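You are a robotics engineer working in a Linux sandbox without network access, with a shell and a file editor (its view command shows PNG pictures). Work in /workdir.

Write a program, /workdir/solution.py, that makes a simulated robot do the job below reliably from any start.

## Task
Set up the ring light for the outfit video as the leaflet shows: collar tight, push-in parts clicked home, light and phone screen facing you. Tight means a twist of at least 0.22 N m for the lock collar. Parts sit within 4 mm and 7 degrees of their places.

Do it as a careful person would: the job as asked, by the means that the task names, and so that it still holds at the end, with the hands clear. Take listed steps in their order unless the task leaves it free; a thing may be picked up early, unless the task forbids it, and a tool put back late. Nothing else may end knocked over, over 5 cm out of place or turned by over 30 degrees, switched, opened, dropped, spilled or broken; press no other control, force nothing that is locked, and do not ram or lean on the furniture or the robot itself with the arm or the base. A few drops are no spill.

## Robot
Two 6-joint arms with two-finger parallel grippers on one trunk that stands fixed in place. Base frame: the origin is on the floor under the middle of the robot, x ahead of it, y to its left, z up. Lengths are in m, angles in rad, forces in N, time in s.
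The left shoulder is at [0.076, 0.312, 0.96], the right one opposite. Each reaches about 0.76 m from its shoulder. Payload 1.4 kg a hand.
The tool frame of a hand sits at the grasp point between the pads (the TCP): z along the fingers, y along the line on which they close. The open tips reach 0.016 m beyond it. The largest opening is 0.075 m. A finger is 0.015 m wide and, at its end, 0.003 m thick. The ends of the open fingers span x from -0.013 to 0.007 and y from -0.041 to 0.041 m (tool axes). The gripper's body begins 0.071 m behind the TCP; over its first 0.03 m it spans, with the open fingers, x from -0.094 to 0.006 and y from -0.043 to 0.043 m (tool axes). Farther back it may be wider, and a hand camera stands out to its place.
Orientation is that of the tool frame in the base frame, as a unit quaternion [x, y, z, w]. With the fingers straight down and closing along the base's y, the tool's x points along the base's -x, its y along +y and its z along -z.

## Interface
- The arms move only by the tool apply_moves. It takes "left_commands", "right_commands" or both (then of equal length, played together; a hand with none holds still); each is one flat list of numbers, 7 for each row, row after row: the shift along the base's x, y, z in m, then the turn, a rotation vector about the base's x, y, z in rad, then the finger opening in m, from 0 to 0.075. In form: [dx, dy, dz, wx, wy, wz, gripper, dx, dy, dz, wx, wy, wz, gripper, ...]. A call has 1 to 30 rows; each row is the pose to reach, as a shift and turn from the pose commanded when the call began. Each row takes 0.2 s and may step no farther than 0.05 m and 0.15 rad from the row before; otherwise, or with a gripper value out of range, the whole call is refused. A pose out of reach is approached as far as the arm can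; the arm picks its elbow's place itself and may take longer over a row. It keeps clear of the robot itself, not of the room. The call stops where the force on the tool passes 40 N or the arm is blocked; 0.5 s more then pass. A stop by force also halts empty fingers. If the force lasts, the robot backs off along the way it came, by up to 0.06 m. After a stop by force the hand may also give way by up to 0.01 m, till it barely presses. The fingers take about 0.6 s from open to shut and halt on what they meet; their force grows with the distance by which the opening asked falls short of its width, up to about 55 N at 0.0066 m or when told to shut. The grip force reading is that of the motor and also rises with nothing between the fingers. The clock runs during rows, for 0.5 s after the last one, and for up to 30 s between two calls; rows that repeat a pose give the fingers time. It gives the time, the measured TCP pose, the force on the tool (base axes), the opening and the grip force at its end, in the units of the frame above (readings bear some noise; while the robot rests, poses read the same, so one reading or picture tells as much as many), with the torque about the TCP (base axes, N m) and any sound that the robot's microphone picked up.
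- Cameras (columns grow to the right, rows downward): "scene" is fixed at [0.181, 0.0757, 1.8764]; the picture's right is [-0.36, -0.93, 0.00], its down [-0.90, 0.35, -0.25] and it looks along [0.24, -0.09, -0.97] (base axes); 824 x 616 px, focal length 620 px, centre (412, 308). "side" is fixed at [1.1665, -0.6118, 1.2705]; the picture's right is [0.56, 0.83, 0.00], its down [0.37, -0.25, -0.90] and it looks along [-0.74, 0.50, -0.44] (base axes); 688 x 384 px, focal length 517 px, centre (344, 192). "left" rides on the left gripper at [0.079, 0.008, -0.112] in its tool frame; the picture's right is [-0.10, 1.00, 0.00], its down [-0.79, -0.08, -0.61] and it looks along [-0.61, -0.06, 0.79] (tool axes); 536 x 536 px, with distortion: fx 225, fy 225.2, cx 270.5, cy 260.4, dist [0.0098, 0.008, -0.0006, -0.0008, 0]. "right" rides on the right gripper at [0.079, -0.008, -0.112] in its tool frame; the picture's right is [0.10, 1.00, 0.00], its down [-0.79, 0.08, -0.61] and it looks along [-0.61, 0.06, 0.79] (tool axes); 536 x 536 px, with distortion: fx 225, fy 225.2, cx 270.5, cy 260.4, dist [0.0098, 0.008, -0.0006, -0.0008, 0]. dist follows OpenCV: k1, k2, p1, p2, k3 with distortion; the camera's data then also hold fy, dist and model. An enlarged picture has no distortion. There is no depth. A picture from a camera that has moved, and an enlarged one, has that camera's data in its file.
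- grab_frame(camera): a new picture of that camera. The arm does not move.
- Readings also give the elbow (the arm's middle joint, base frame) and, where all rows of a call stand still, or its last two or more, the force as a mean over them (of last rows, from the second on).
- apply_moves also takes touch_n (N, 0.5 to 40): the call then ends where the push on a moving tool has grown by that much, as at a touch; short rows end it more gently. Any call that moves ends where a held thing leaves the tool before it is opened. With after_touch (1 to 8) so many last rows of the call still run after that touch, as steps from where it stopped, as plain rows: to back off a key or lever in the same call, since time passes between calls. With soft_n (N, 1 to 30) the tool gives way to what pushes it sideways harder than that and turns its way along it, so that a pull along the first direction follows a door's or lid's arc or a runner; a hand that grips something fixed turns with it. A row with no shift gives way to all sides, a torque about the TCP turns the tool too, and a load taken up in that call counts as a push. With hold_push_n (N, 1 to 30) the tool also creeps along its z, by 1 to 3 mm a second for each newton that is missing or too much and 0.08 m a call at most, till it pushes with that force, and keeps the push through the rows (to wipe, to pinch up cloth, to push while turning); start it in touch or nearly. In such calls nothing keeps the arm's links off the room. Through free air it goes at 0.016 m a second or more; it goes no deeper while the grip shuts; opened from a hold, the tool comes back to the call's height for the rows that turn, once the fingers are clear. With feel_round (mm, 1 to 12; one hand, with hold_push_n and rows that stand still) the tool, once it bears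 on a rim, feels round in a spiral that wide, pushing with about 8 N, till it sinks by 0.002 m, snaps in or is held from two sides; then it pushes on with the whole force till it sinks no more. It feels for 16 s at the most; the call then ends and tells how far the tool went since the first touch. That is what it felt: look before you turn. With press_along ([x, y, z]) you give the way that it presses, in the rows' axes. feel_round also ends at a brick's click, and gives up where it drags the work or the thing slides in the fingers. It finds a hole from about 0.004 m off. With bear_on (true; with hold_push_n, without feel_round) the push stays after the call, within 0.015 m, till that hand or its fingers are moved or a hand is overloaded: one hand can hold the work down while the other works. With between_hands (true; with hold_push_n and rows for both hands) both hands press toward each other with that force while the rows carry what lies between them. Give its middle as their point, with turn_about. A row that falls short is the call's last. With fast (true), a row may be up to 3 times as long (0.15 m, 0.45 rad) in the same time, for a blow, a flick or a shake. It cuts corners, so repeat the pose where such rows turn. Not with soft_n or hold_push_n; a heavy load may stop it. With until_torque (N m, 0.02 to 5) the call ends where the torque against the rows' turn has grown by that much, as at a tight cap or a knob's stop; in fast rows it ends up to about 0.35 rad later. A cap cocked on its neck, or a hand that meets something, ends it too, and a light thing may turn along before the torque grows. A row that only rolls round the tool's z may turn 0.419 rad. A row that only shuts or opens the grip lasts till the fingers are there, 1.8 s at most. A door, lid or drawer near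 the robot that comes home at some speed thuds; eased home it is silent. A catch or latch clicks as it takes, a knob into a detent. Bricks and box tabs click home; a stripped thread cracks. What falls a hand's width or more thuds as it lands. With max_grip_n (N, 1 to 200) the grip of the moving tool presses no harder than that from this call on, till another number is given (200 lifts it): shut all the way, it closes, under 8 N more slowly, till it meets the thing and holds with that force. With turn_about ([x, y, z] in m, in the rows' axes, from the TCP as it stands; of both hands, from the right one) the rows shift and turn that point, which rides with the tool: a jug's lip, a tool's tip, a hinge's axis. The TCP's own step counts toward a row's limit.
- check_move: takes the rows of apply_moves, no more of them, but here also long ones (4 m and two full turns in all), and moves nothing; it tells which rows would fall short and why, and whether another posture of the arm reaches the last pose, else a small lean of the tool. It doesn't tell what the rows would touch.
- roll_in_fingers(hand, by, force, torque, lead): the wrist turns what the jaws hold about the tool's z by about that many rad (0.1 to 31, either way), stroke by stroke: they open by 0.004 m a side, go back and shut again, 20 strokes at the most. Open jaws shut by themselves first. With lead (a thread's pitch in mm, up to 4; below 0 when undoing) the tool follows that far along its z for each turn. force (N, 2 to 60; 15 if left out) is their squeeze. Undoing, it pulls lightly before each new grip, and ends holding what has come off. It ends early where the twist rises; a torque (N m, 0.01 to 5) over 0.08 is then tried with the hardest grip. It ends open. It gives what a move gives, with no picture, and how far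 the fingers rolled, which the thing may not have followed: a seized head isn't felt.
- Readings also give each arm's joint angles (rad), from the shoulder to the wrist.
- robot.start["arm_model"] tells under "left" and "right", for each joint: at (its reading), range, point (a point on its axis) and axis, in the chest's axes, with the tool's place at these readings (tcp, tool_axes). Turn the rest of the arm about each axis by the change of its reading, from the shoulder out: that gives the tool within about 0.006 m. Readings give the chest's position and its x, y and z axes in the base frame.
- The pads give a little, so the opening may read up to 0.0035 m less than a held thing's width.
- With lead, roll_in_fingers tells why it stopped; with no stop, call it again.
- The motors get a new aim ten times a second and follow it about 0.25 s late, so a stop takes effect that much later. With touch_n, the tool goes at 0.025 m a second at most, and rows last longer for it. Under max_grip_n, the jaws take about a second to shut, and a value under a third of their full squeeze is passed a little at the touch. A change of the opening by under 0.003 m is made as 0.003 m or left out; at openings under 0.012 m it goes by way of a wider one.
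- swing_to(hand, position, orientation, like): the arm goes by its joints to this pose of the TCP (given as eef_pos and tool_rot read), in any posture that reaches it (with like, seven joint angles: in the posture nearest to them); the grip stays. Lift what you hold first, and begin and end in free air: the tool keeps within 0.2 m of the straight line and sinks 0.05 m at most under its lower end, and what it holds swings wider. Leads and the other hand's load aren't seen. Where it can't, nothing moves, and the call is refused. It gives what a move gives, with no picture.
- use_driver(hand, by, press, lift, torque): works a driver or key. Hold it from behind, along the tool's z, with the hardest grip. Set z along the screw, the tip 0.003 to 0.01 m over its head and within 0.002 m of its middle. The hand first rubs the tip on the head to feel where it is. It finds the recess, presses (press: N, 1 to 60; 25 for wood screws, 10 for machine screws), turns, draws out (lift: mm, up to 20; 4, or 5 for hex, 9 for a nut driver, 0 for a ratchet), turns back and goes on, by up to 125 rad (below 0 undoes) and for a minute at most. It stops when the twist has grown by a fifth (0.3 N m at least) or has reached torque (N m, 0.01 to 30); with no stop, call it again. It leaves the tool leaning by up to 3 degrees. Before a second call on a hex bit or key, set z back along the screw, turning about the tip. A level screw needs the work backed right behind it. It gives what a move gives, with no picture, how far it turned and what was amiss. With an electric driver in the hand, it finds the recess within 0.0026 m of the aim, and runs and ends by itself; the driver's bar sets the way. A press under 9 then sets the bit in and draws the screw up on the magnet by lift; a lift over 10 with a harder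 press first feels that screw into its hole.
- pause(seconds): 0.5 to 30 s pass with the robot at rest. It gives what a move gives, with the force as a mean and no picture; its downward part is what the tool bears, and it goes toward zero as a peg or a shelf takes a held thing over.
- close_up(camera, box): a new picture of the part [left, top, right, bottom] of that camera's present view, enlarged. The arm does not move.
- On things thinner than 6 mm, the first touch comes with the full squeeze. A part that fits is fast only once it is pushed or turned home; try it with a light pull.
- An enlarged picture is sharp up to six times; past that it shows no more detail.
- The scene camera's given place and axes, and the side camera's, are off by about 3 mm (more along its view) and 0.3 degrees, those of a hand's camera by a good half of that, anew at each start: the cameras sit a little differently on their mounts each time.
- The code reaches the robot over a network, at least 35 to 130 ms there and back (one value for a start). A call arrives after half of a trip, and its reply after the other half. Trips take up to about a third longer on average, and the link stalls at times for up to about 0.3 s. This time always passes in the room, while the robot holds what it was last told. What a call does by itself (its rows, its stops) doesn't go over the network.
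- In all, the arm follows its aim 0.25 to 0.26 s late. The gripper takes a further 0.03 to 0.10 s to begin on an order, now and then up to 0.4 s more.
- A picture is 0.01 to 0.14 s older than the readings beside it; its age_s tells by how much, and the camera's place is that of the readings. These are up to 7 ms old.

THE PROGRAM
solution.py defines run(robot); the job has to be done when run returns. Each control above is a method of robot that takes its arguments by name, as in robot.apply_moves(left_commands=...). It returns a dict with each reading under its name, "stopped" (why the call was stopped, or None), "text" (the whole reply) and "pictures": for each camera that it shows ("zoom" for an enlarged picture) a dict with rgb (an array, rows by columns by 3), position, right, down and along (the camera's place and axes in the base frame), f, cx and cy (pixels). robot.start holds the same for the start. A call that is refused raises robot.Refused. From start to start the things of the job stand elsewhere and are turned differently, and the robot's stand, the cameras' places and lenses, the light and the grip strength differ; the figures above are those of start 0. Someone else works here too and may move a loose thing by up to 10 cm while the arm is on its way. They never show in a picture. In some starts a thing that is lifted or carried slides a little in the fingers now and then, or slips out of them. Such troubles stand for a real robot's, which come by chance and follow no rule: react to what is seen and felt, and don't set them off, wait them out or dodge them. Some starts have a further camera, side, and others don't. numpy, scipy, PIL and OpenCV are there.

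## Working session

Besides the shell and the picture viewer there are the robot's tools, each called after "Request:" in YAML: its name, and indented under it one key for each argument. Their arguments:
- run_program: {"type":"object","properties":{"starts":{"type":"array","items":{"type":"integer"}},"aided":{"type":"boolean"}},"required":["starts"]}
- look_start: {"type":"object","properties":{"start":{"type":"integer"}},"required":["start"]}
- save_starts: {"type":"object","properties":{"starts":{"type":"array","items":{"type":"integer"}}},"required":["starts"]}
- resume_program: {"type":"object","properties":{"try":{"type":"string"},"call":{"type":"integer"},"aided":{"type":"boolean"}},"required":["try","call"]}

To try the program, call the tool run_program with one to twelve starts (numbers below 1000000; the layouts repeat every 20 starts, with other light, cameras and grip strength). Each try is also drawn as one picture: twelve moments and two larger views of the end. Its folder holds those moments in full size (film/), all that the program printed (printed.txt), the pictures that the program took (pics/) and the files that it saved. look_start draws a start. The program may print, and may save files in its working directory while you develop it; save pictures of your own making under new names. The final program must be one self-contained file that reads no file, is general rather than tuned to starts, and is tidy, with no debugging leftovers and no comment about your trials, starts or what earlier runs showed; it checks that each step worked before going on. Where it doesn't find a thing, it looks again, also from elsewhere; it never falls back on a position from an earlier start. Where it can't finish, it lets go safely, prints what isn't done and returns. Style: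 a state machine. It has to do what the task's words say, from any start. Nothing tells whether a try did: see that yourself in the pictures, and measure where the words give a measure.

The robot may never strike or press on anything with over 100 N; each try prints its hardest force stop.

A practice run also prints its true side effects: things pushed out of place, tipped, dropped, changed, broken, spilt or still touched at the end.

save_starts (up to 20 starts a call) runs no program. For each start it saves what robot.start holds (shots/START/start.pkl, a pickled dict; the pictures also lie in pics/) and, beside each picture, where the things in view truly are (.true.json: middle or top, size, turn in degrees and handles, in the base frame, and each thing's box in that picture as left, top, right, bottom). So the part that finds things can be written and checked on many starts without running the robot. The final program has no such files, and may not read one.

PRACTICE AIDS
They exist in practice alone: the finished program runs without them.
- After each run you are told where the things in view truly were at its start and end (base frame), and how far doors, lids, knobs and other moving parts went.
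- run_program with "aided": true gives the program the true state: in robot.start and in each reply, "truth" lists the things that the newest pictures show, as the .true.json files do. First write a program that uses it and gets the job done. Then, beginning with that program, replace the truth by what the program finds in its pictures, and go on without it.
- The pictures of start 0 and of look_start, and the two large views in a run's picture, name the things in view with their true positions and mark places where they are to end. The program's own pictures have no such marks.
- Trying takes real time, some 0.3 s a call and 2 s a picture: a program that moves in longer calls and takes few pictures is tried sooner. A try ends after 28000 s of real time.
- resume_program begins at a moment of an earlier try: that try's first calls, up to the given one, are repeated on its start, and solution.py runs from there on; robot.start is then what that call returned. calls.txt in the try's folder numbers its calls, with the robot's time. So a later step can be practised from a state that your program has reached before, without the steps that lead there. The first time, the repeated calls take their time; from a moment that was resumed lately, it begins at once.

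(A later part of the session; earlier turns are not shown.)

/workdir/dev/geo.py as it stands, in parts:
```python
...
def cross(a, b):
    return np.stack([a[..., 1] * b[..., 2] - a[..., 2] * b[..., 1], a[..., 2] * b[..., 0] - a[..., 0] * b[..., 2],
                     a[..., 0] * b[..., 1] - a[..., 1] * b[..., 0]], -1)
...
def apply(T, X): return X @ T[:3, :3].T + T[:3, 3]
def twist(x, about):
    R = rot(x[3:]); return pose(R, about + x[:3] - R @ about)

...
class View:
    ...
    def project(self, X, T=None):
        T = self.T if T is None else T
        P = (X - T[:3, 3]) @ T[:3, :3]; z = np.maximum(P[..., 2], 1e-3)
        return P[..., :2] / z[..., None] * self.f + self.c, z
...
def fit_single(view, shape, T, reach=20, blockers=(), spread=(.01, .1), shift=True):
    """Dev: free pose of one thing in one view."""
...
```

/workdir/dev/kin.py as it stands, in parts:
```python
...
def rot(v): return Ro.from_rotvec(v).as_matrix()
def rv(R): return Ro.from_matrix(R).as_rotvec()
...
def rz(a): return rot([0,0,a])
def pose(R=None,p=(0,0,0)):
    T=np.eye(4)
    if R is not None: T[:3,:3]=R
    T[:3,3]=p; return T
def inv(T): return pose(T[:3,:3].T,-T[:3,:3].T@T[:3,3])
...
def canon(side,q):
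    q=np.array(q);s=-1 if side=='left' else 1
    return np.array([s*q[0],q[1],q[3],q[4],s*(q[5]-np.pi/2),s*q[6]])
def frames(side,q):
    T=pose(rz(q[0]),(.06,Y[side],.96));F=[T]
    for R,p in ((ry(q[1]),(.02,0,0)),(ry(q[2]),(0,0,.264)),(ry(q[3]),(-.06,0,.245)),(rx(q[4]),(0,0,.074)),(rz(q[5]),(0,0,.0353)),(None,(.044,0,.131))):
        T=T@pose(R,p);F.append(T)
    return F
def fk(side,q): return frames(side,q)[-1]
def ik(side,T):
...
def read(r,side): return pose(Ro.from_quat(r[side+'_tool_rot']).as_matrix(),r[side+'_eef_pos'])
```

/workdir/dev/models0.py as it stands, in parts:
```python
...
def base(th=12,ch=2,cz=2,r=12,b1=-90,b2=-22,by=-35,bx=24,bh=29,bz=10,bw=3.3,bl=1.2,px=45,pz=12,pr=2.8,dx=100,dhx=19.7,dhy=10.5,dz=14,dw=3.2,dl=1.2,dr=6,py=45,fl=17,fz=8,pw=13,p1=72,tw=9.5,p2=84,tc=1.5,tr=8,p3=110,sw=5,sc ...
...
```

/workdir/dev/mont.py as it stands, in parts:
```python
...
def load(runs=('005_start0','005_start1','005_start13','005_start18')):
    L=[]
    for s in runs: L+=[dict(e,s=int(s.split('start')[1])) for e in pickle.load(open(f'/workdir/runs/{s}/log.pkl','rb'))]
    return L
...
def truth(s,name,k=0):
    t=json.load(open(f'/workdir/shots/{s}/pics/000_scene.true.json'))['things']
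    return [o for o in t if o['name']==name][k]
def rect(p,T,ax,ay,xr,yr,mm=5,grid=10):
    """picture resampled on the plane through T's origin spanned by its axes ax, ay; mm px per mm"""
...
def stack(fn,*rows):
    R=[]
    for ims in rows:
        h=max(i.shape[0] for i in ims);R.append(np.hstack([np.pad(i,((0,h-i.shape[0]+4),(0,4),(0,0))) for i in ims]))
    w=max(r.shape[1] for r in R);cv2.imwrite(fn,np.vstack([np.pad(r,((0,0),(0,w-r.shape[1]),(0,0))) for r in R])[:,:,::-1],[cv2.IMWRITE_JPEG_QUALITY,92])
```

View /workdir/v/a.jpg

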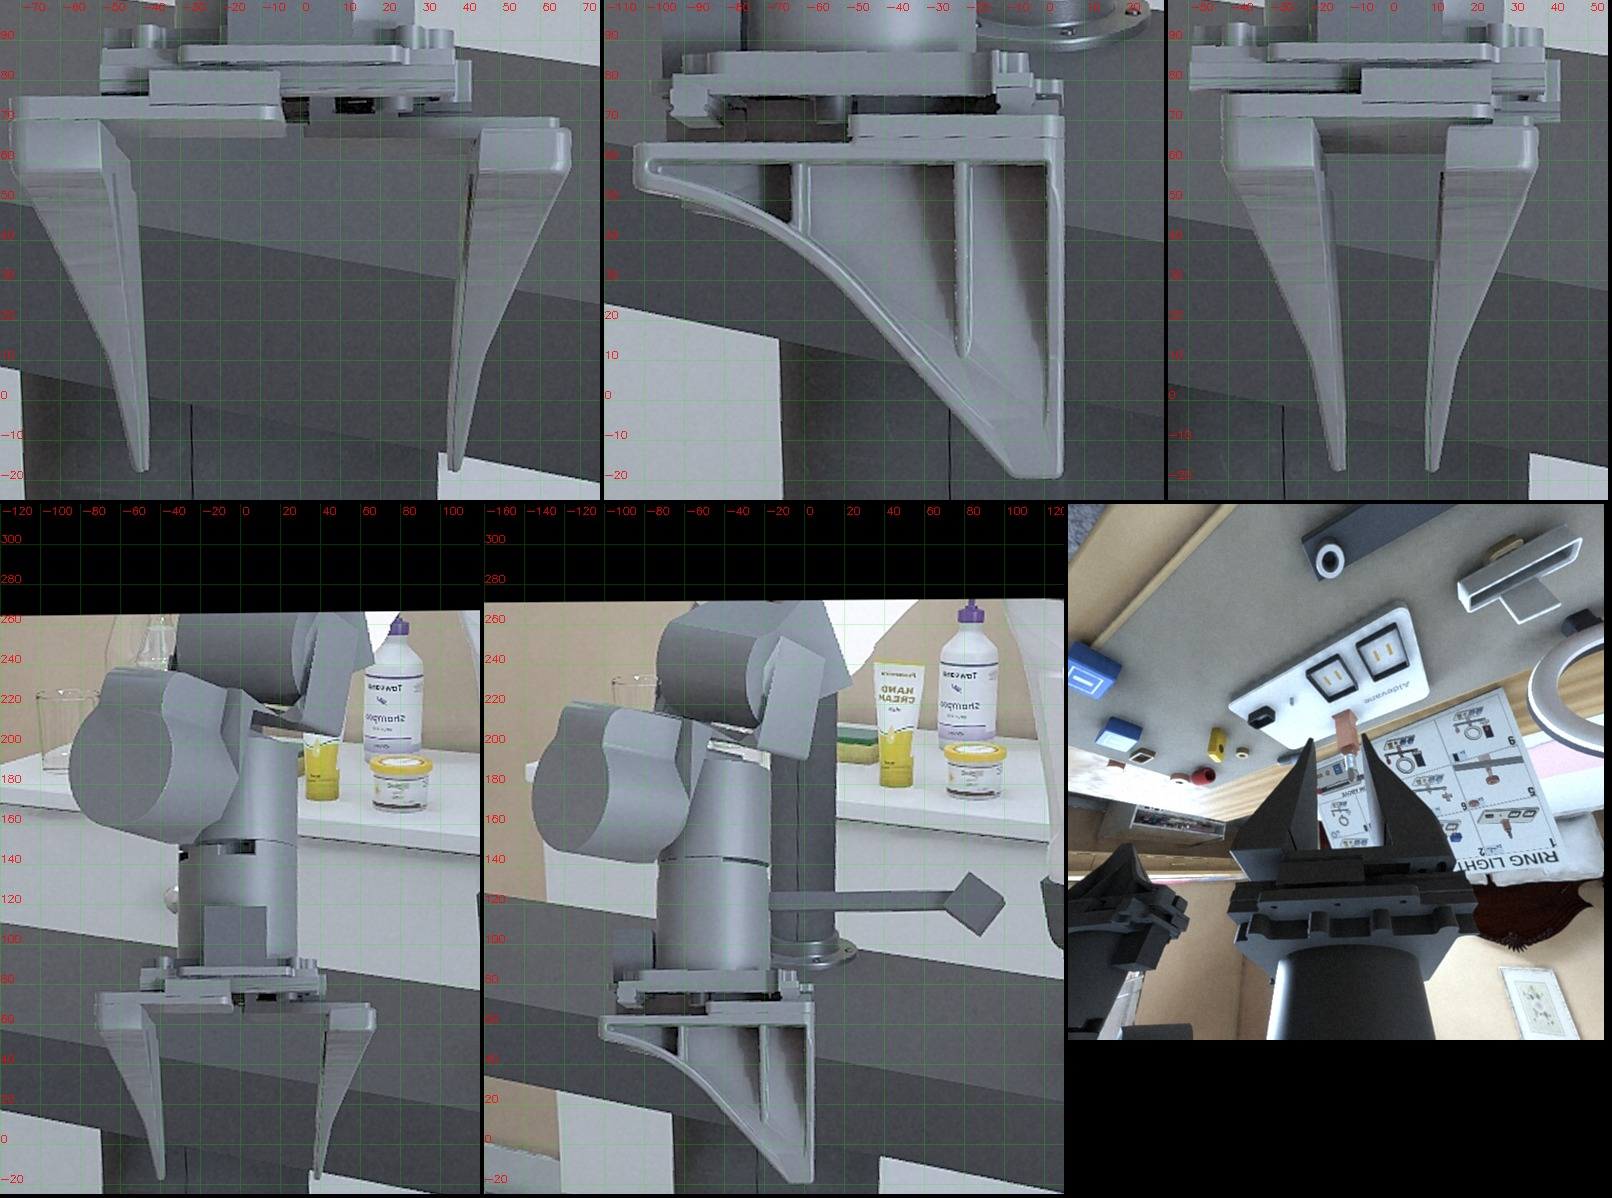

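```bash
cd /workdir
cd dev; cat > t2.py <<'E'
from mont import *
from models0 import *
np.set_printoptions(precision=2,suppress=True,linewidth=170)
S=base(th=15,ch=2.5,cz=3,b1=-92,b2=-24,by=-36,px=42,dx=98,p1=73.2,p2=85,tw=9.25,sw=4.6,bx=23.6,bh=28.6,bw=2.9,bl=1.8,fz=10,fl=17.3,dz=15.6,dr=5,dhx=19.6,dhy=10.6,dw=2.9,dl=1.8,tr=7.5,p3=109)
out=[]
for s in (0,6,15):
    L=load([f'006_start{s}']);o=truth(s,'light stand base');T0=pose(rz(np.radians(o['yaw'])),[*o['centre'][:2],.729])
    for e in L:
        if e['name'] not in('base','wiggle'): continue
        v=View(e['pic']);c=np.array(o['centre']);best=None
        for a in (0,-.05,.05):
            r=fit_single(v,S,twist(np.r_[0,0,0,v.T[:3,2]*a],c)@T0,50,spread=(.02,.1))
            if best is None or r[1]>best[1]: best=r
            if best[1]>.55: break
        T,q,pts=best;T,q,pts=fit_single(v,S,T,6,spread=(.02,.1));D=T0@inv(T);M=read(e['r'],e['cam'])
        out.append(dict(s=s,h=e['cam'],name=e['name'],q=q,M=M,D=D,cam=v.T,j=canon(e['cam'],e['r'][e['cam']+'_joint angles']),q0=e.get('q0'),qc=e.get('qc')))
pickle.dump(out,open('armdata.pkl','wb'));print(np.array([o['q'] for o in out]))
for s in (0,):
    St=pickle.load(open(f'/workdir/runs/006_start{s}/steps.pkl','rb'))
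    for a,b in zip(St[:15],St[1:16]): print('dcmd',(b[2]-a[2])*1e3,'moved',(b[3]-a[3])*1e3,'err',(b[2]-b[3])*1e3)
import itertools
for s in (0,6,15):
    St=pickle.load(open(f'/workdir/runs/006_start{s}/steps.pkl','rb'))
    for key,g in itertools.groupby(St,key=lambda a:a[:2]):
        g=list(g);c=np.array([a[2] for a in g]);m=np.array([a[3] for a in g]);mv=np.diff(m,axis=0);er=(c-m)[1:]
        print(s,key,m[0],' | '.join('%5.1f±%.1f %5.1f±%.1f'%(*[f(er[mv[:,j]>.0025,j])*1e3 for f in(np.mean,np.std)],*[f(er[mv[:,j]<-.0025,j])*1e3 for f in(np.mean,np.std)]) for j in range(6)))
E
python3 t2.py 2>/dev/null
```

```text
[0.62 0.63 0.61 0.61 0.62 0.6  0.62 0.62 0.62 0.62 0.61 0.61 0.62 0.62 0.62 0.64 0.42 0.3  0.64 0.59 0.63 0.41 0.58 0.59 0.59 0.58 0.61 0.59 0.58 0.6  0.63 0.61 0.63
 0.62 0.62 0.64 0.64 0.64 0.43 0.65 0.66 0.65 0.65 0.64 0.65 0.63 0.64 0.63 0.64 0.64 0.63 0.62 0.63 0.63 0.63 0.63 0.63 0.63 0.62 0.64 0.62 0.63 0.64 0.64 0.62 0.63
 0.63 0.64 0.64 0.63 0.62 0.63 0.62 0.63 0.63 0.64 0.64 0.62 0.62 0.65 0.63 0.63 0.63 0.62 0.64 0.63 0.63 0.64 0.62 0.61 0.62 0.63 0.63 0.63 0.65 0.64 0.65 0.64 0.62
 0.63 0.64 0.64 0.63 0.64 0.64 0.63 0.63 0.65 0.67 0.25 0.64 0.63 0.62 0.66 0.66 0.67 0.69 0.69 0.69 0.68 0.67 0.68 0.65 0.64 0.65 0.64 0.64 0.64 0.65 0.65 0.66 0.64
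 0.65 0.66 0.66 0.65 0.65 0.63 0.36 0.67 0.65 0.65 0.66 0.14 0.65 0.66 0.67 0.66 0.66 0.65 0.65 0.65 0.66 0.64 0.64 0.67 0.64 0.65 0.63 0.64 0.63 0.64 0.64 0.64 0.64
 0.64 0.64 0.62 0.63 0.65 0.66 0.63 0.65 0.65 0.66 0.65 0.65 0.65 0.65 0.65 0.64 0.66 0.65 0.67 0.63 0.63 0.61 0.6  0.63 0.63 0.6  0.63 0.64 0.62 0.62 0.61 0.62 0.62
 0.61 0.62 0.64 0.63 0.62 0.64 0.63 0.63 0.62 0.63 0.62 0.63 0.61 0.63 0.63 0.63 0.64 0.63 0.64 0.64 0.62 0.63 0.63 0.63 0.63 0.63 0.62 0.64 0.64 0.64 0.63 0.63 0.65
 0.6  0.66 0.65 0.62 0.64 0.64 0.64 0.64 0.64 0.63 0.64 0.63 0.63 0.64 0.65 0.63 0.63 0.63 0.61 0.65 0.64 0.64 0.64 0.64 0.64 0.64 0.64 0.64 0.64 0.66 0.65 0.62 0.61
 0.67 0.66 0.62 0.62 0.63 0.63 0.61 0.63 0.63 0.64 0.63 0.65]
dcmd [  2.58   0.97  -4.15 -32.09  50.79 -32.89] moved [  5.  -2.   0. -17.  45. -13.] err [  0.16 -13.52   0.49 -20.82   3.06 -12.32]
dcmd [  5.38   6.16  -9.27  37.3  -33.48  14.68] moved [  2.   0.   0.  12. -17.   2.] err [  3.53  -7.35  -8.78   4.48 -13.42   0.36]
dcmd [-12.72  -5.96  -7.88 -28.48 -59.48  -7.12] moved [ -7.   0.  -5. -21. -62.  -3.] err [ -2.18 -13.31 -11.66  -3.   -10.9   -3.76]
dcmd [ 14.08  -2.9   13.36  33.68  47.18 -11.27] moved [ 9.  0.  0. 19. 32. -6.] err [  2.9  -16.21   1.7   11.68   4.28  -9.02]
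dcmd [ -7.59  13.36 -11.04 -40.02   1.53 -14.35] moved [ -4.   0.   0. -24.   0. -14.] err [-0.7  -2.85 -9.34 -4.34  5.81 -9.38]
dcmd [-0.45 -1.32  9.3  48.12 12.41 37.73] moved [ 0.  0.  0. 29. 12. 25.] err [-1.15 -4.18 -0.04 14.77  6.22  3.35]
dcmd [ 12.4   14.15  -3.55 -66.18  11.53 -29.07] moved [  7.   2.   1. -45.   7. -19.] err [ 4.25  7.97 -4.58 -6.41 10.74 -6.72]
dcmd [-14.78 -19.32  -2.49  39.83   4.28  24.08] moved [-5. -2. -1. 26.  7. 12.] err [-5.53 -9.35 -6.07  7.42  8.03  5.35]
dcmd [  7.23  -8.79   5.73   5.5  -20.28  14.46] moved [ 2. -5.  0. 11. -3. 14.] err [ -0.3  -13.14  -0.34   1.92  -9.26   5.82]
dcmd [ -4.15   2.2   12.09 -16.   -22.73 -13.26] moved [  0.   2.   1.  -2. -16.  -2.] err [ -4.45 -12.94  10.74 -12.08 -15.99  -5.44]
dcmd [  2.39   3.19 -15.21  23.94  44.11 -12.01] moved [  0.   0.   0.   7.  23. -12.] err [-2.05 -9.75 -4.47  4.86  5.12 -5.45]
dcmd [-11.09   2.1   19.56  18.12 -30.36  12.73] moved [ -7.   0.  13.  14. -13.   7.] err [ -6.15  -7.65   2.1    8.98 -12.25   0.27]
dcmd [ 20.06   2.1  -14.03  -0.74 -13.72 -13.73] moved [ 12.  -2.   0.   0. -12.  -7.] err [  1.91  -3.55 -11.93   8.24 -13.96  -6.45]
dcmd [-11.39  -6.28   5.15  -4.51  13.44  15.3 ] moved [-7.  2.  0.  0.  2.  7.] err [ -2.49 -11.83  -6.78   3.73  -2.53   1.85]
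dcmd [ -3.1    9.05   1.31  -0.49  37.55 -27.31] moved [ -2.   0.   0.   1.  31. -18.] err [-3.58 -2.79 -5.47  2.24  4.02 -7.46]
0 ('left', 7) [-0.41  0.43  1.56  0.57  0.31  0.43]   2.3±1.5  -3.4±2.1 |   nan±nan -13.1±0.0 |   2.1±0.0 -11.7±0.0 |   7.7±4.1  -8.6±7.1 |   5.9±2.5 -12.6±2.2 |   3.3±2.1  -7.6±2.5
0 ('left', 14) [-0.15  0.9   0.74  1.31  0.85  1.35]   2.5±0.8  -2.2±2.1 |   0.1±9.6   7.2±0.0 |  -4.0±10.3   0.2±16.4 |   4.8±6.3  -6.9±11.6 |   5.9±0.0  -9.8±0.4 |   6.5±3.6  -6.6±2.3
0 ('left', 21) [-0.28  0.31  1.85  0.22  0.58  0.51]   4.4±2.1  -1.4±3.1 |   8.5±0.0 -16.2±1.1 |   7.0±3.4  -8.4±5.7 |  10.0±3.3 -11.1±7.6 |   6.4±1.9  -8.9±1.8 |   7.8±3.1  -8.2±2.1
0 ('right', 7) [0.71 0.49 1.46 0.59 0.38 0.51]   5.2±1.1  -1.8±3.2 |  12.7±0.0   nan±nan |   9.4±1.3 -11.9±4.1 |   8.8±4.4  -5.5±3.6 |   8.9±1.4  -9.4±1.3 |   7.4±4.7  -6.0±2.9
0 ('right', 14) [ 0.18  0.73  1.05  1.07 -0.75 -1.17]  -0.6±4.7  -2.4±2.3 |   nan±nan   nan±nan |  -4.2±8.8 -14.6±9.9 |   8.1±7.9  -2.8±3.1 |   8.6±1.4  -9.6±3.6 |   7.7±2.0  -3.1±2.7
0 ('right', 21) [0.61 0.92 0.61 1.48 0.06 0.31]   4.7±1.3  -4.1±2.2 |   4.9±8.6  -8.9±12.3 |  -2.2±15.9  -9.7±8.2 |   5.2±8.2  -0.8±7.8 |   4.5±6.9  -7.8±3.3 |   7.1±1.8  -5.6±1.3
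6 ('left', 7) [-0.8   0.98  0.58  1.08 -0.12 -0.23]   2.0±1.0  -4.5±0.7 |  -0.4±5.6   2.3±11.8 | -12.3±9.9   2.1±15.1 |   6.4±9.9  -3.4±15.0 |   5.7±2.6  -8.4±2.0 |   3.8±1.8  -6.2±1.5
6 ('left', 14) [-0.58  0.69  1.23  0.53  0.43  0.44]   4.6±1.5  -0.6±2.1 |   3.7±9.7   nan±nan |   5.3±2.3  -9.7±4.6 |   8.7±4.8  -7.5±5.9 |   9.9±2.7  -4.9±3.1 |   6.4±2.2  -4.7±1.8
6 ('left', 21) [-0.72  0.94  0.69  0.8   0.07  0.07]   3.9±1.6  -2.8±3.6 |   0.5±5.1   3.7±5.1 |  -9.8±15.6  -8.2±9.2 |   6.3±13.3  -0.7±9.7 |   8.1±3.6  -4.6±2.2 |   5.6±1.5  -6.8±2.8
6 ('right', 7) [ 0.09  0.12  1.88  0.63 -0.29 -0.49]   4.1±3.7  -4.6±2.9 |   nan±nan -13.0±1.8 |   4.8±1.4  -9.2±2.7 |   6.1±1.6  -6.0±5.5 |   4.3±4.0  -8.6±1.8 |   6.6±2.6  -6.9±3.4
6 ('right', 14) [-0.27  0.78  1.05  1.43 -0.97 -1.73]   3.3±1.9  -4.0±1.9 |   8.8±0.6 -19.5±0.0 |  -5.6±12.5  -1.6±7.3 |  39.3±14.2  15.5±12.9 |   9.7±1.0  -9.3±2.1 |  -0.7±3.5  -9.8±5.0
6 ('right', 21) [0.45 0.38 1.66 0.53 0.37 0.51]   1.6±1.0  -3.6±4.0 |   nan±nan -14.4±3.2 |   2.7±1.6  -6.4±3.9 |   3.5±5.2 -12.3±2.6 |   7.3±2.4  -7.1±2.9 |   2.7±1.5  -8.0±3.2
15 ('left', 7) [-0.62  0.45  1.34  0.74  0.19  0.27]   4.1±0.5  -4.4±1.6 |  12.6±0.0   nan±nan |   2.9±2.1  -0.6±4.1 |   7.5±6.9  -7.4±4.6 |   9.0±5.0  -5.1±3.6 |   5.4±1.8  -6.7±1.4
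15 ('left', 14) [-0.94  0.56  1.19  0.97 -0.5  -0.82]   1.1±3.5  -6.3±1.5 |  11.4±2.2   nan±nan |  -1.7±3.5  -5.0±6.6 |   9.9±7.4  -4.2±3.7 |   7.3±2.7  -8.8±1.3 |   4.0±2.7  -8.0±1.5
15 ('left', 21) [-0.93  0.85  0.76  1.31 -0.36 -1.03]   3.6±2.1  -5.8±1.1 |   3.1±4.4   0.5±0.0 |  -0.9±3.6  -7.0±7.9 |  10.5±2.5  -5.7±5.1 |   8.3±1.7  -9.8±2.3 |   4.9±2.1  -7.4±2.4
15 ('right', 7) [0.73 0.37 1.53 0.97 0.31 0.86]   2.9±2.0  -4.3±3.1 |  12.2±1.5   nan±nan |   8.2±4.1 -10.6±1.3 |   8.4±2.8  -9.2±2.8 |   6.1±2.0  -7.1±1.0 |   4.8±2.5  -5.5±3.8
15 ('right', 14) [0.61 0.16 1.85 0.62 0.19 0.33]   5.3±1.0  -3.1±1.0 |  14.8±0.0 -10.4±0.0 |   8.0±3.2 -12.2±3.2 |   9.4±4.3 -13.6±2.7 |   6.3±4.0  -5.6±2.1 |   7.2±2.1  -3.9±1.6
15 ('right', 21) [0.84 0.68 1.11 1.24 0.76 1.42]   4.5±1.7  -3.6±0.8 |  12.2±0.1 -21.9±0.0 |   4.8±5.6  -5.4±3.9 |   3.6±6.2  -9.7±3.8 |   7.9±2.7  -8.4±2.9 |   4.2±3.2  -5.1±3.2
```

```bash
cd /workdir/dev; cat > t3.py <<'E'
from mont import *
from scipy.optimize import least_squares
np.set_printoptions(precision=1,suppress=True,linewidth=190)
D=pickle.load(open('armdata.pkl','rb'))
MASS=[(1,(0,0,.13),1.2),(2,(-.05,0,.12),1.0),(3,(.03,0,.06),.45),(4,(0,0,.02),.35),(5,(0,0,.03),.6)]
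def grav(h,q):
    F=frames(h,q);ax=[F[j][:3,k] for j,k in enumerate((2,1,1,1,0,2))]
    return np.array([sum(np.cross(F[l][:3,:3]@c+F[l][:3,3]-F[j][:3,3],[0,0,-9.81*m])@ax[j] for l,c,m in MASS if l>=j) for j in range(6)])
for s in (0,6,15):
  for h in Y:
    d=[o for o in D if o['s']==s and o['h']==h and o['q']>.55]
    rows=[]
    for o in d:
        Tt=o['D']@o['M'];qt=ik(h,Tt);qm=ik(h,o['M'])
        o['g']=grav(h,o['j']);o['Tt']=Tt;o['qm']=qm if qm is not None else o['j']
        if qt is not None and qm is not None: rows.append(np.r_[qm*10,(qt-qm)*1e3,o['g']*10,o['name']=='base'])
    rows=np.array(rows)
    print(s,h,'mean dq',rows[:,6:12].mean(0),'sd',rows[:,6:12].std(0),'pos err',np.mean([o['Tt'][:3,3]-o['M'][:3,3] for o in d],0)*1e3)
    if s==6 and h=='right': print(rows[rows[:,-1]>0][:,:-1]);print(rows[7:15,:12])
    for mode in ('off','off+base+mount','+flex','+links'):
        def res(x,raw=False):
            r=[]
            for o in d:
                dq=x[:6]+(x[18:24]*o['g'] if mode[0]=='+' else 0)
                T=fk(h,o['qm']+dq)
                if mode!='off': T=pose(rot(x[9:12]),x[6:9])@T@pose(rot(x[15:18]),x[12:15])
                if mode=='+links': T=pose(rot(x[9:12]),x[6:9])@fk(h,o['qm']+dq+x[24:30]*np.sin(o['qm'])+x[30:36]*np.cos(o['qm']))@pose(rot(x[15:18]),x[12:15])
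                r.append(np.r_[(T[:3,3]-o['Tt'][:3,3])*1e3,np.degrees(rv(T[:3,:3]@o['Tt'][:3,:3].T))*4])
            if raw: return np.array(r)
            return np.r_[np.ravel(r),x[:6]/.05,x[6:9]/.001,x[9:12]/.005,x[12:15]/.0015,x[15:18]/.003,x[18:24]/.02,x[24:]/.02]
        x=least_squares(res,np.zeros(36)).x;r=res(x,True)
        print('   ',mode,'rms mm',r[:,:3].std(0),'0.1deg',r[:,3:].std(0)*2.5,'off',x[:6]*1e3,'flex',x[18:24]*1e3 if mode[0]=='+' else '')
E
python3 t3.py
```

```text
0 left mean dq [  -9.4   87.8 -110.8   99.   -70.6  -62.5] sd [ 8.1 18.8 43.1 23.5  3.4 10.9] pos err [  1.8   4.2 -15.9]
    off rms mm [2.6 3.2 2.6] 0.1deg [1.2 2.1 1.3] off [ -8.6  72.5 -80.9  85.  -69.3 -60.7] flex 
    off+base+mount rms mm [0.7 1.  1. ] 0.1deg [1.3 2.2 1.2] off [  0.   15.1  -9.9  67.9 -68.5 -57.8] flex 
    +flex rms mm [0.7 1.  0.9] 0.1deg [1.3 2.  1.3] off [ -1.1  11.7 -26.1  70.  -69.5 -58.1] flex [ 0.   0.5  2.2  4.1 -0.9  0. ]
    +links rms mm [0.7 1.  0.8] 0.1deg [0.9 1.8 1.2] off [  5.5   4.  -34.5  47.2 -67.2 -60.7] flex [ 0.   2.  10.2 12.8  6.7 -0. ]
0 right mean dq [ 13.6 -21.9  51.9 -39.8  14.6  -7.2] sd [ 6.5 13.  25.2 20.1  4.5  3.2] pos err [-3.9  2.4 -3.2]
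    off rms mm [0.9 2.6 1. ] 0.1deg [2.4 3.3 2.4] off [ 12.6 -15.6  39.1 -31.9  12.6 -10.8] flex 
    off+base+mount rms mm [0.8 1.1 0.7] 0.1deg [0.9 1.7 2. ] off [  4.8   4.2  15.5 -27.1   5.9 -17.8] flex 
    +flex rms mm [0.8 1.1 0.6] 0.1deg [1.  1.8 1.7] off [  2.2  -8.9  30.1 -26.5   4.6 -18.8] flex [-0.   0.7 -1.7  1.4 10.7  0. ]
    +links rms mm [0.8 1.1 0.6] 0.1deg [1.  1.6 1.6] off [ 15.6 -13.   44.2 -23.1   3.9 -20.1] flex [-0.   1.5 -6.  13.  -4.1  0. ]
6 left mean dq [ -18.8  -47.3  100.8 -103.6   -2.    -6.2] sd [ 2.6 18.8 40.  22.7  3.2  2.3] pos err [-5.  -9.9  1.5]
    off rms mm [1.8 2.1 2.7] 0.1deg [3.  2.7 1.4] off [-18.2 -32.6  70.7 -84.3  -0.7  -5.1] flex 
    off+base+mount rms mm [1.2 1.2 2. ] 0.1deg [2.6 2.5 1.3] off [ -4.3  14.4   3.8 -59.6  13.9   2.6] flex 
    +flex rms mm [1.2 1.2 2. ] 0.1deg [2.4 2.4 1.2] off [ -2.6  15.4 -56.9 -54.5  16.2   3.2] flex [ 0.   0.4  9.9 -2.4  5.7  0. ]
    +links rms mm [1.2 1.2 1.9] 0.1deg [2.2 2.4 1.2] off [ -2.7  11.8 -42.3 -23.2   6.6   5.8] flex [ 0.   2.6 -0.1 -6.1  1.9  0. ]
6 right mean dq [ -16.7   93.7 -111.9  116.5   -9.3   16.9] sd [10.7 20.8 47.4 33.9  4.6 14. ] pos err [ 1.4 -3.8 -9.8]
[[   3.     7.1   10.6    9.9    0.3    0.8  -19.3  137.  -210.7  187.7   -8.9   16.7    0.   101.9   51.1    4.    -0.1   -0. ]
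 [   0.7    5.    14.4    8.3   -5.3   -9.    -7.3  103.1 -135.9  141.2   -6.4   24.6    0.    87.9   50.8    3.7    2.1    0. ]
 [  -1.    -1.5   23.7    1.2   -6.    -5.     4.9   89.2  -54.    59.8    1.    37.5    0.    41.    52.7    8.6    1.8    0. ]
 [   1.     2.8   16.6    8.1   -3.    -5.9  -13.5   87.5 -101.   115.1   -6.8   24.8    0.    72.6   51.3    4.2    1.2   -0. ]
 [   0.9    1.2   18.6    6.4   -3.2   -4.8   -7.    86.7 -128.6  101.8   -5.6   25.1    0.    62.3   52.7    5.8    1.2   -0. ]
 [   8.2    2.9   18.7    5.4    9.7   10.5  -42.3   53.2  -36.1   36.2  -13.1  -36.1    0.    71.2   49.2    4.    -3.4   -0. ]
 [   4.1    5.2   13.3    8.3    3.3    5.9  -21.1   98.9 -133.2  133.4  -12.    12.4    0.    90.4   52.3    5.1   -1.3   -0. ]
 [   3.     5.9    9.8   12.1    0.1    0.   -13.6  143.9 -218.9  183.8   -4.1   19.     0.    92.4   49.1    3.7   -0.    -0. ]
 [   5.6    0.8   20.9    2.6    4.9    4.9  -34.5   72.2  -46.9   62.   -18.9   -3.8    0.    59.1   52.6    7.8   -1.6   -0. ]
 [   0.1    4.3   15.3    8.3   -5.6   -9.3   -7.6  101.6 -128.4  134.1   -5.2   27.     0.    82.7   50.5    3.4    2.3    0. ]
 [   1.5    5.5   10.7   11.5   -3.8   -7.7  -13.6  140.3 -205.6  178.5   -5.3   21.8    0.    89.9   49.8    3.8    1.5   -0. ]
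 [   3.1    6.1   10.    12.2    0.3    1.2  -20.   139.4 -212.9  181.7   -6.6   16.8    0.    93.5   48.9    2.9   -0.1    0. ]
 [   2.1    4.8   14.1    7.8   -2.8   -5.   -13.2  104.1 -137.   144.3   -7.1   18.4    0.    88.2   52.5    5.2    1.1   -0. ]
 [   4.4    3.8   16.5    5.5    3.7    5.1  -26.2   86.3 -129.   111.5  -12.4   14.     0.    81.5   52.8    6.2   -1.4    0. ]
 [   3.7    5.7   12.1    9.5    2.3    4.8  -16.8  111.  -157.1  151.6   -8.4   15.2    0.    93.    51.5    4.4   -0.9   -0. ]]
[[   1.     1.2   18.8    6.4   -2.9   -5.   -14.8   84.4  -82.9  100.8   -7.9   23.4]
 [   0.8    1.2   18.7    6.3   -3.2   -5.    -6.7   86.1  -80.5   98.5   -6.1   24.3]
 [   1.     1.1   18.6    6.5   -3.4   -4.9  -11.7   84.5  -81.7  100.1   -6.    22.6]
 [   1.     1.1   18.6    6.6   -3.3   -4.7   -8.5   83.6  -80.5   98.4   -5.9   20.7]
 [   0.9    1.1   18.7    6.    -3.7   -5.   -10.5   85.4  -82.8  101.5   -6.    23.2]
 [   1.     1.1   18.7    6.1   -3.1   -5.   -12.8   84.6  -81.7  100.    -6.7   23.8]
 [   8.2    2.9   18.7    5.4    9.7   10.5  -42.3   53.2  -36.1   36.2  -13.1  -36.1]
 [   4.1    5.2   13.3    8.3    3.3    5.9  -21.1   98.9 -133.2  133.4  -12.    12.4]]
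    off rms mm [4.2 5.4 4.5] 0.1deg [2.3 5.2 1.8] off [-14.6  83.2 -98.9 113.6 -10.4  18. ] flex 
    off+base+mount rms mm [2.3 1.3 2.7] 0.1deg [2.2 5.3 1.7] off [-26.7   5.6  -3.4  90.4  -8.1  21. ] flex 
    +flex rms mm [2.2 1.3 2.6] 0.1deg [1.9 4.9 2. ] off [-20.6  -8.2  47.3  87.5  -6.8  22.2] flex [  0.    0.6  -9.7  10.8 -26.8   0. ]
    +links rms mm [2.2 1.3 2.5] 0.1deg [1.8 4.8 1.7] off [-12.3 -34.8  57.6  69.2 -12.5  20.4] flex [ -0.    4.1  -8.5  14.4 -22.1   0. ]
15 left mean dq [  1.7 -17.3  43.3 -32.2   1.7  -8.3] sd [ 4.7 11.8 25.6 15.2  6.1  3.5] pos err [-0.9  1.4 -3.2]
    off rms mm [1.9 1.  1.4] 0.1deg [1.  2.4 1.7] off [  1.8 -10.5  29.8 -24.2   1.8  -7.7] flex 
    off+base+mount rms mm [0.8 0.8 0.5] 0.1deg [0.9 1.1 1.4] off [  9.2  16.8   2.8 -17.5   4.   -8.1] flex 
    +flex rms mm [0.8 0.8 0.5] 0.1deg [0.8 1.  1.4] off [  7.8  11.3  21.2 -19.2   3.8  -8.4] flex [ 0.   0.2 -3.3  5.6 -4.4  0. ]
    +links rms mm [0.8 0.8 0.5] 0.1deg [0.8 1.1 1.4] off [  5.1  13.   24.5 -12.9   5.2 -11.7] flex [-0.  -0.1 -5.8  9.3 -2.5  0. ]
15 right mean dq [-12.5  16.8 -14.4  13.2 -13.   20.3] sd [ 3.2 14.8 27.5 16.2  2.7  2.9] pos err [ 1.4 -2.4 -3.9]
    off rms mm [1.1 1.2 0.5] 0.1deg [1.5 2.1 1.4] off [-12.5  12.5  -5.3   7.5 -12.7  19.6] flex 
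    off+base+mount rms mm [0.8 0.9 0.4] 0.1deg [1.2 2.1 1.4] off [-10.9   5.5  13.   -5.6 -11.6  21.1] flex 
    +flex rms mm [0.8 0.9 0.4] 0.1deg [1.1 1.8 1.4] off [-11.2  -5.5   7.8  -3.6 -11.3  21.5] flex [-0.   0.9  1.2  2.1  0.6  0. ]
    +links rms mm [0.7 0.9 0.4] 0.1deg [1.1 1.6 1.4] off [  1.2 -15.7  11.2  -2.3 -11.3  22.2] flex [ 0.   2.6 -0.  11.2  1.   0. ]
```

```bash
cd /workdir/dev; cat > t3.py <<'E'
from mont import *
from scipy.optimize import least_squares
np.set_printoptions(precision=1,suppress=True,linewidth=190)
D=pickle.load(open('armdata.pkl','rb'))
MASS=[(1,(0,0,.13),1.2),(2,(-.05,0,.12),1.0),(3,(.03,0,.06),.45),(4,(0,0,.02),.35),(5,(0,0,.03),.6)]
def grav(h,q):
    F=frames(h,q);ax=[F[j][:3,k] for j,k in enumerate((2,1,1,1,0,2))]
    return np.array([sum(np.cross(F[l][:3,:3]@c+F[l][:3,3]-F[j][:3,3],[0,0,-9.81*m])@ax[j] for l,c,m in MASS if l>=j) for j in range(6)])
for s in (0,6,15):
  for h in Y:
    d=[o for o in D if o['s']==s and o['h']==h and o['q']>.55]
    for o in d:
        qm=ik(h,o['M']);o['g']=grav(h,o['j']);o['Tt']=o['D']@o['M'];o['qm']=qm if qm is not None else o['j']
    print(s,h)
    for mode in (0,1,2):
        def res(x,raw=False):
            r=[]
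            for o in d:
                dq=x[:6]*(mode>0)+x[18:24]*o['g']*(mode>1)
                T=pose(rot(x[9:12]),x[6:9])@fk(h,o['qm']+dq)@pose(rot(x[15:18]),x[12:15])
                r.append(np.r_[(T[:3,3]-o['Tt'][:3,3])*1e3,np.degrees(rv(T[:3,:3]@o['Tt'][:3,:3].T))*4])
            if raw: return np.array(r)
            return np.r_[np.ravel(r),x[:6]/.02,x[6:9]/.001,x[9:12]/.003,x[12:15]/.01,x[15:18]/.1,x[18:24]/.005]
        x=least_squares(res,np.zeros(24),loss='soft_l1').x;r=res(x,True)
        print('   ',mode,'rms mm',r[:,:3].std(0),'0.1deg',r[:,3:].std(0)*2.5,'tool',x[12:18]*1e3,'off',x[:6]*1e3,'flex',x[18:24]*1e3)
    if s==0 and h=='left':
        # residual in joint space over the wiggles
        w=[(o,k) for k,o in enumerate(d) if o['name']=='wiggle'][:16]
        for (a,i),(b,k) in zip(w,w[1:]):
            Tt=b['Tt']@inv(pose(rot(x[15:18]),x[12:15]));qt=ik(h,inv(pose(rot(x[9:12]),x[6:9]))@Tt)
            if qt is not None: print((b['qm']-a['qm'])*1e3,(qt-b['qm']-x[:6]-x[18:24]*b['g'])*1e3,r[k])
E
python3 t3.py
```

```text
0 left
    0 rms mm [1.5 1.3 5.9] 0.1deg [3.1 7.2 7.3] tool [  2.   -2.3  13.9 -17.  -10.9 -84.8] off [0. 0. 0. 0. 0. 0.] flex [0. 0. 0. 0. 0. 0.]
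    1 rms mm [0.7 1.  1. ] 0.1deg [1.3 2.2 1.2] tool [ -1.4  -1.9   2.7  -0.7  -1.3 -56.1] off [ -4.   12.5  -7.8  67.1 -68.4  -2.3] flex [0. 0. 0. 0. 0. 0.]
    2 rms mm [0.7 1.  1. ] 0.1deg [1.3 2.  1.2] tool [ -1.3  -2.    3.1   0.6  -2.5 -55.6] off [ -3.6  13.1 -12.1  67.7 -69.   -2.3] flex [0.  0.1 0.1 4.8 0.9 0. ]
[ -3.1  -1.7  -2.8 -12.5 -76.9  -1.9] [ 4.1  0.8 -1.7  1.1  3.7  1.1] [-0.8 -1.2 -0.2  0.5 -0.2 -0.3]
[  3.7   0.2   0.2  -3.7  31.  -19.5] [ 2.   0.8 -3.4  2.7  0.3  1.5] [-0.7 -0.7 -0.5 -0.1  0.1 -0.1]
[  7.8   0.8   0.7 -15.4  17.7   5.1] [-1.8 -0.9 -2.7  2.5 -0.2  1.4] [ 0.2  0.8 -1.1 -0.1  0.4  0.6]
[-4.4 -3.5 -5.1 38.1  3.8 28.3] [ 0.8  2.6 -3.3  3.   2.6  0.2] [-0.1  0.1  0.3  0.2 -0.7  0.2]
[  0.3  -1.6   4.9   2.2   7.7 -15.4] [ 1.6  0.   0.  -0.1 -1.3  1.8] [-0.5 -0.9  0.  -0.4  0.3 -0.2]
[  5.4  -0.6  12.6  15.  -23.8  -2.1] [-2.2  0.4 -1.6  1.6  2.3  0.9] [ 0.5  1.2 -0.3  0.3 -0.2  0.9]
[-8.1  0.8 -0.3  2.  33.5 -6.6] [ 4.3 -2.8  1.1  1.1 -0.3  2.9] [-0.6 -2.1 -0.8 -0.2  0.4 -0.5]
[ 260.1  488.7 -801.9  728.5  506.1  951.9] [-2.5 -3.6  2.9 -2.6 -0.5 -4.4] [ 0.4  1.1 -0.9 -0.   0.1 -0.2]
[-0.1 -7.3 -4.5 14.  -1.   1. ] [-1.7 -2.1  4.7 -4.3 -0.1 -3.2] [ 0.3  0.8  0.2  0.  -0.1 -0.1]
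[ -3.2   3.7  23.2  34.2  -0.4 -14.3] [ 2.3  3.9 -9.1  4.8 -1.1 -0.4] [-0.9 -1.1 -0.4 -0.2  0.1 -0.6]
[ 10.7  -1.5  -6.  -47.2  13.6   0.1] [-2.9  1.8 -3.3  0.2 -0.4 -2.9] [ 0.   1.4  0.  -0.1 -0.2  0.2]
[ -4.3  -0.6 -34.6   5.9  -1.   15. ] [ -1.  -20.   38.1 -25.6  -1.8  -3.7] [ 1.1  0.1  0.4 -0.2  1.2 -0.4]
[ -0.9   0.8  46.6   1.2 -10.5  -4.1] [ 2.4 -2.2  3.7 -2.2 -1.2 -1. ] [-0.2 -1.3 -0.  -0.3  0.  -0.7]
[ -4.9  -2.8 -42.7  -6.7  -7.7  -2.9] [  3.9  -9.9  17.6 -11.2   0.1  -2.9] [ 0.  -1.9 -0.2  0.1  0.3 -1.4]
[-12.7   2.6  -1.3  32.6  -1.2  -9.7] [  1.4 -13.8  26.  -18.2  -1.6  -2.6] [ 0.2 -1.   0.2 -0.2  1.  -0.8]
0 right
    0 rms mm [1.  1.1 1.3] 0.1deg [1.3 1.7 1.7] tool [  0.4   0.1  -3.8   5.1   1.  -16.7] off [0. 0. 0. 0. 0. 0.] flex [0. 0. 0. 0. 0. 0.]
    1 rms mm [0.8 1.1 0.7] 0.1deg [0.8 1.8 2.1] tool [  1.9   0.4  -1.4   4.9   0.7 -16.9] off [  5.1   3.1  16.  -26.9   5.7  -0.6] flex [0. 0. 0. 0. 0. 0.]
    2 rms mm [0.9 1.1 0.6] 0.1deg [0.9 1.8 1.9] tool [  2.3   0.4  -1.2   4.8  -0.7 -17.7] off [  3.7  -9.5  20.5 -26.3   4.9  -0.6] flex [-0.   0.8 -0.1  0.4  4.7  0. ]
6 left
    0 rms mm [1.4 1.4 2.8] 0.1deg [3.5 4.9 1.4] tool [ 0.8 -0.2  1.1 14.6 -9.1  6.9] off [0. 0. 0. 0. 0. 0.] flex [0. 0. 0. 0. 0. 0.]
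    1 rms mm [1.2 1.2 2.1] 0.1deg [2.6 2.5 1.3] tool [-0.6  0.4  4.1  4.1  2.7  2.5] off [ -0.8  22.   -5.5 -56.4  13.5   0.2] flex [0. 0. 0. 0. 0. 0.]
    2 rms mm [1.2 1.2 2.1] 0.1deg [2.6 2.5 1.3] tool [0.4 0.4 4.7 3.7 2.  2.3] off [ -1.1   4.3  -5.3 -56.5  13.3   0.2] flex [0.  1.  0.8 2.3 2.5 0. ]
6 right
    0 rms mm [3.6 2.1 6.2] 0.1deg [10.5  7.6  2.2] tool [  6.7  -2.2  18.1   0.7 -24.    4.8] off [0. 0. 0. 0. 0. 0.] flex [0. 0. 0. 0. 0. 0.]
    1 rms mm [2.2 1.3 2.7] 0.1deg [1.8 5.2 1.7] tool [ 0.8 -0.  -0.3  3.3 -2.2 22.8] off [-14.8   7.8   7.3  84.8  -9.1   0.9] flex [0. 0. 0. 0. 0. 0.]
    2 rms mm [2.2 1.3 2.6] 0.1deg [2.  5.  1.8] tool [ 0.5  0.2 -0.5  2.1 -2.7 22.6] off [-13.1  -6.   10.4  87.6  -6.5   0.9] flex [ -0.    0.7  -1.9   9.  -16.6   0. ]
15 left
    0 rms mm [0.9 0.8 1.1] 0.1deg [1.  1.2 1.5] tool [ -0.1   2.3  -1.2   5.9  -5.5 -10.5] off [0. 0. 0. 0. 0. 0.] flex [0. 0. 0. 0. 0. 0.]
    1 rms mm [0.8 0.9 0.5] 0.1deg [0.9 1.  1.3] tool [-0.7  2.6 -0.7  7.4 -3.8 -7.1] off [  8.1  15.7   3.4 -17.4   4.1   0.2] flex [0. 0. 0. 0. 0. 0.]
    2 rms mm [0.8 0.8 0.6] 0.1deg [0.9 1.  1.4] tool [-0.2  2.7 -0.3  7.  -4.1 -7.5] off [  7.4   7.1   7.8 -17.1   3.9   0.2] flex [ 0.   0.5 -0.6  3.1 -0.3  0. ]
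15 right
    0 rms mm [0.9 1.  0.8] 0.1deg [2.3 2.1 1.8] tool [-1.3 -0.1 -2.   1.3  2.1 21.3] off [0. 0. 0. 0. 0. 0.] flex [0. 0. 0. 0. 0. 0.]
    1 rms mm [0.8 0.9 0.4] 0.1deg [1.2 2.1 1.4] tool [-1.2 -0.2 -2.2  1.1  2.1 20.6] off [-10.6   6.2  12.1  -5.6 -11.5   0.8] flex [0. 0. 0. 0. 0. 0.]
    2 rms mm [0.8 0.9 0.4] 0.1deg [1.1 1.9 1.4] tool [-0.9 -0.2 -1.9  1.2  2.3 20.8] off [-10.5  -2.3   3.8  -4.  -11.3   0.8] flex [-0.   0.7  1.8  1.1 -0.6  0. ]
```

```bash
cd /workdir
cd dev; cat > t1.py <<'E'
from mont import *
from geo import *
ims=[]
for s in range(8):
    S=pickle.load(open(f'/workdir/shots/{s}/start.pkl','rb'));p=S['pictures']['right'];M=read(S,'right')
    im=cv2.resize((255*(p['rgb'][215:255,190:230]/255.)**.6).astype('u1'),None,fx=4,fy=4,interpolation=cv2.INTER_CUBIC)
    u=View(p).project(apply(M,np.array([.005,-.0375,.016])))[0];cv2.circle(im,tuple(((u+.5-[190,215])*4).astype(int)),2,(255,0,0),-1);ims.append(im)
S=pickle.load(open(f'/workdir/shots/13/start.pkl','rb'));o=truth(13,'beige felt board');print(o)
T=pose(rz(np.radians(o['yaw'])),[*o['centre'][:2],.729])
a=rect(S['pictures']['scene'],T,0,1,(-440,440),(-190,190),1.8,20)
S=pickle.load(open(f'/workdir/shots/1/start.pkl','rb'));o=truth(1,'beige felt board')
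T=pose(rz(np.radians(o['yaw'])),[*o['centre'][:2],.729])
b=rect(S['pictures']['scene'],T,0,1,(-440,440),(-190,190),1.8,20)
stack('/workdir/v/a.jpg',ims,[a],[b])
import glob
for s in range(20):
    for f in sorted(glob.glob(f'/workdir/shots/{s}/pics/*.true.json')):
        l=[o for o in json.load(open(f))['things'] if o['name']=='leaflet']
        if l: print(s,l[0]['centre'],l[0]['yaw'],l[0]['size'],l[0]['tilt'],l[0]['foot_top_z']);break
E
python3 t1.py
```

```text
{'name': 'beige felt board', 'centre': [0.461, 0.009, 0.731], 'size': [0.88, 0.33, 0.023], 'yaw': -87.0, 'tilt': 0, 'foot_top_z': [0.72, 0.743], 'box': [48, 207, 702, 527]}
```

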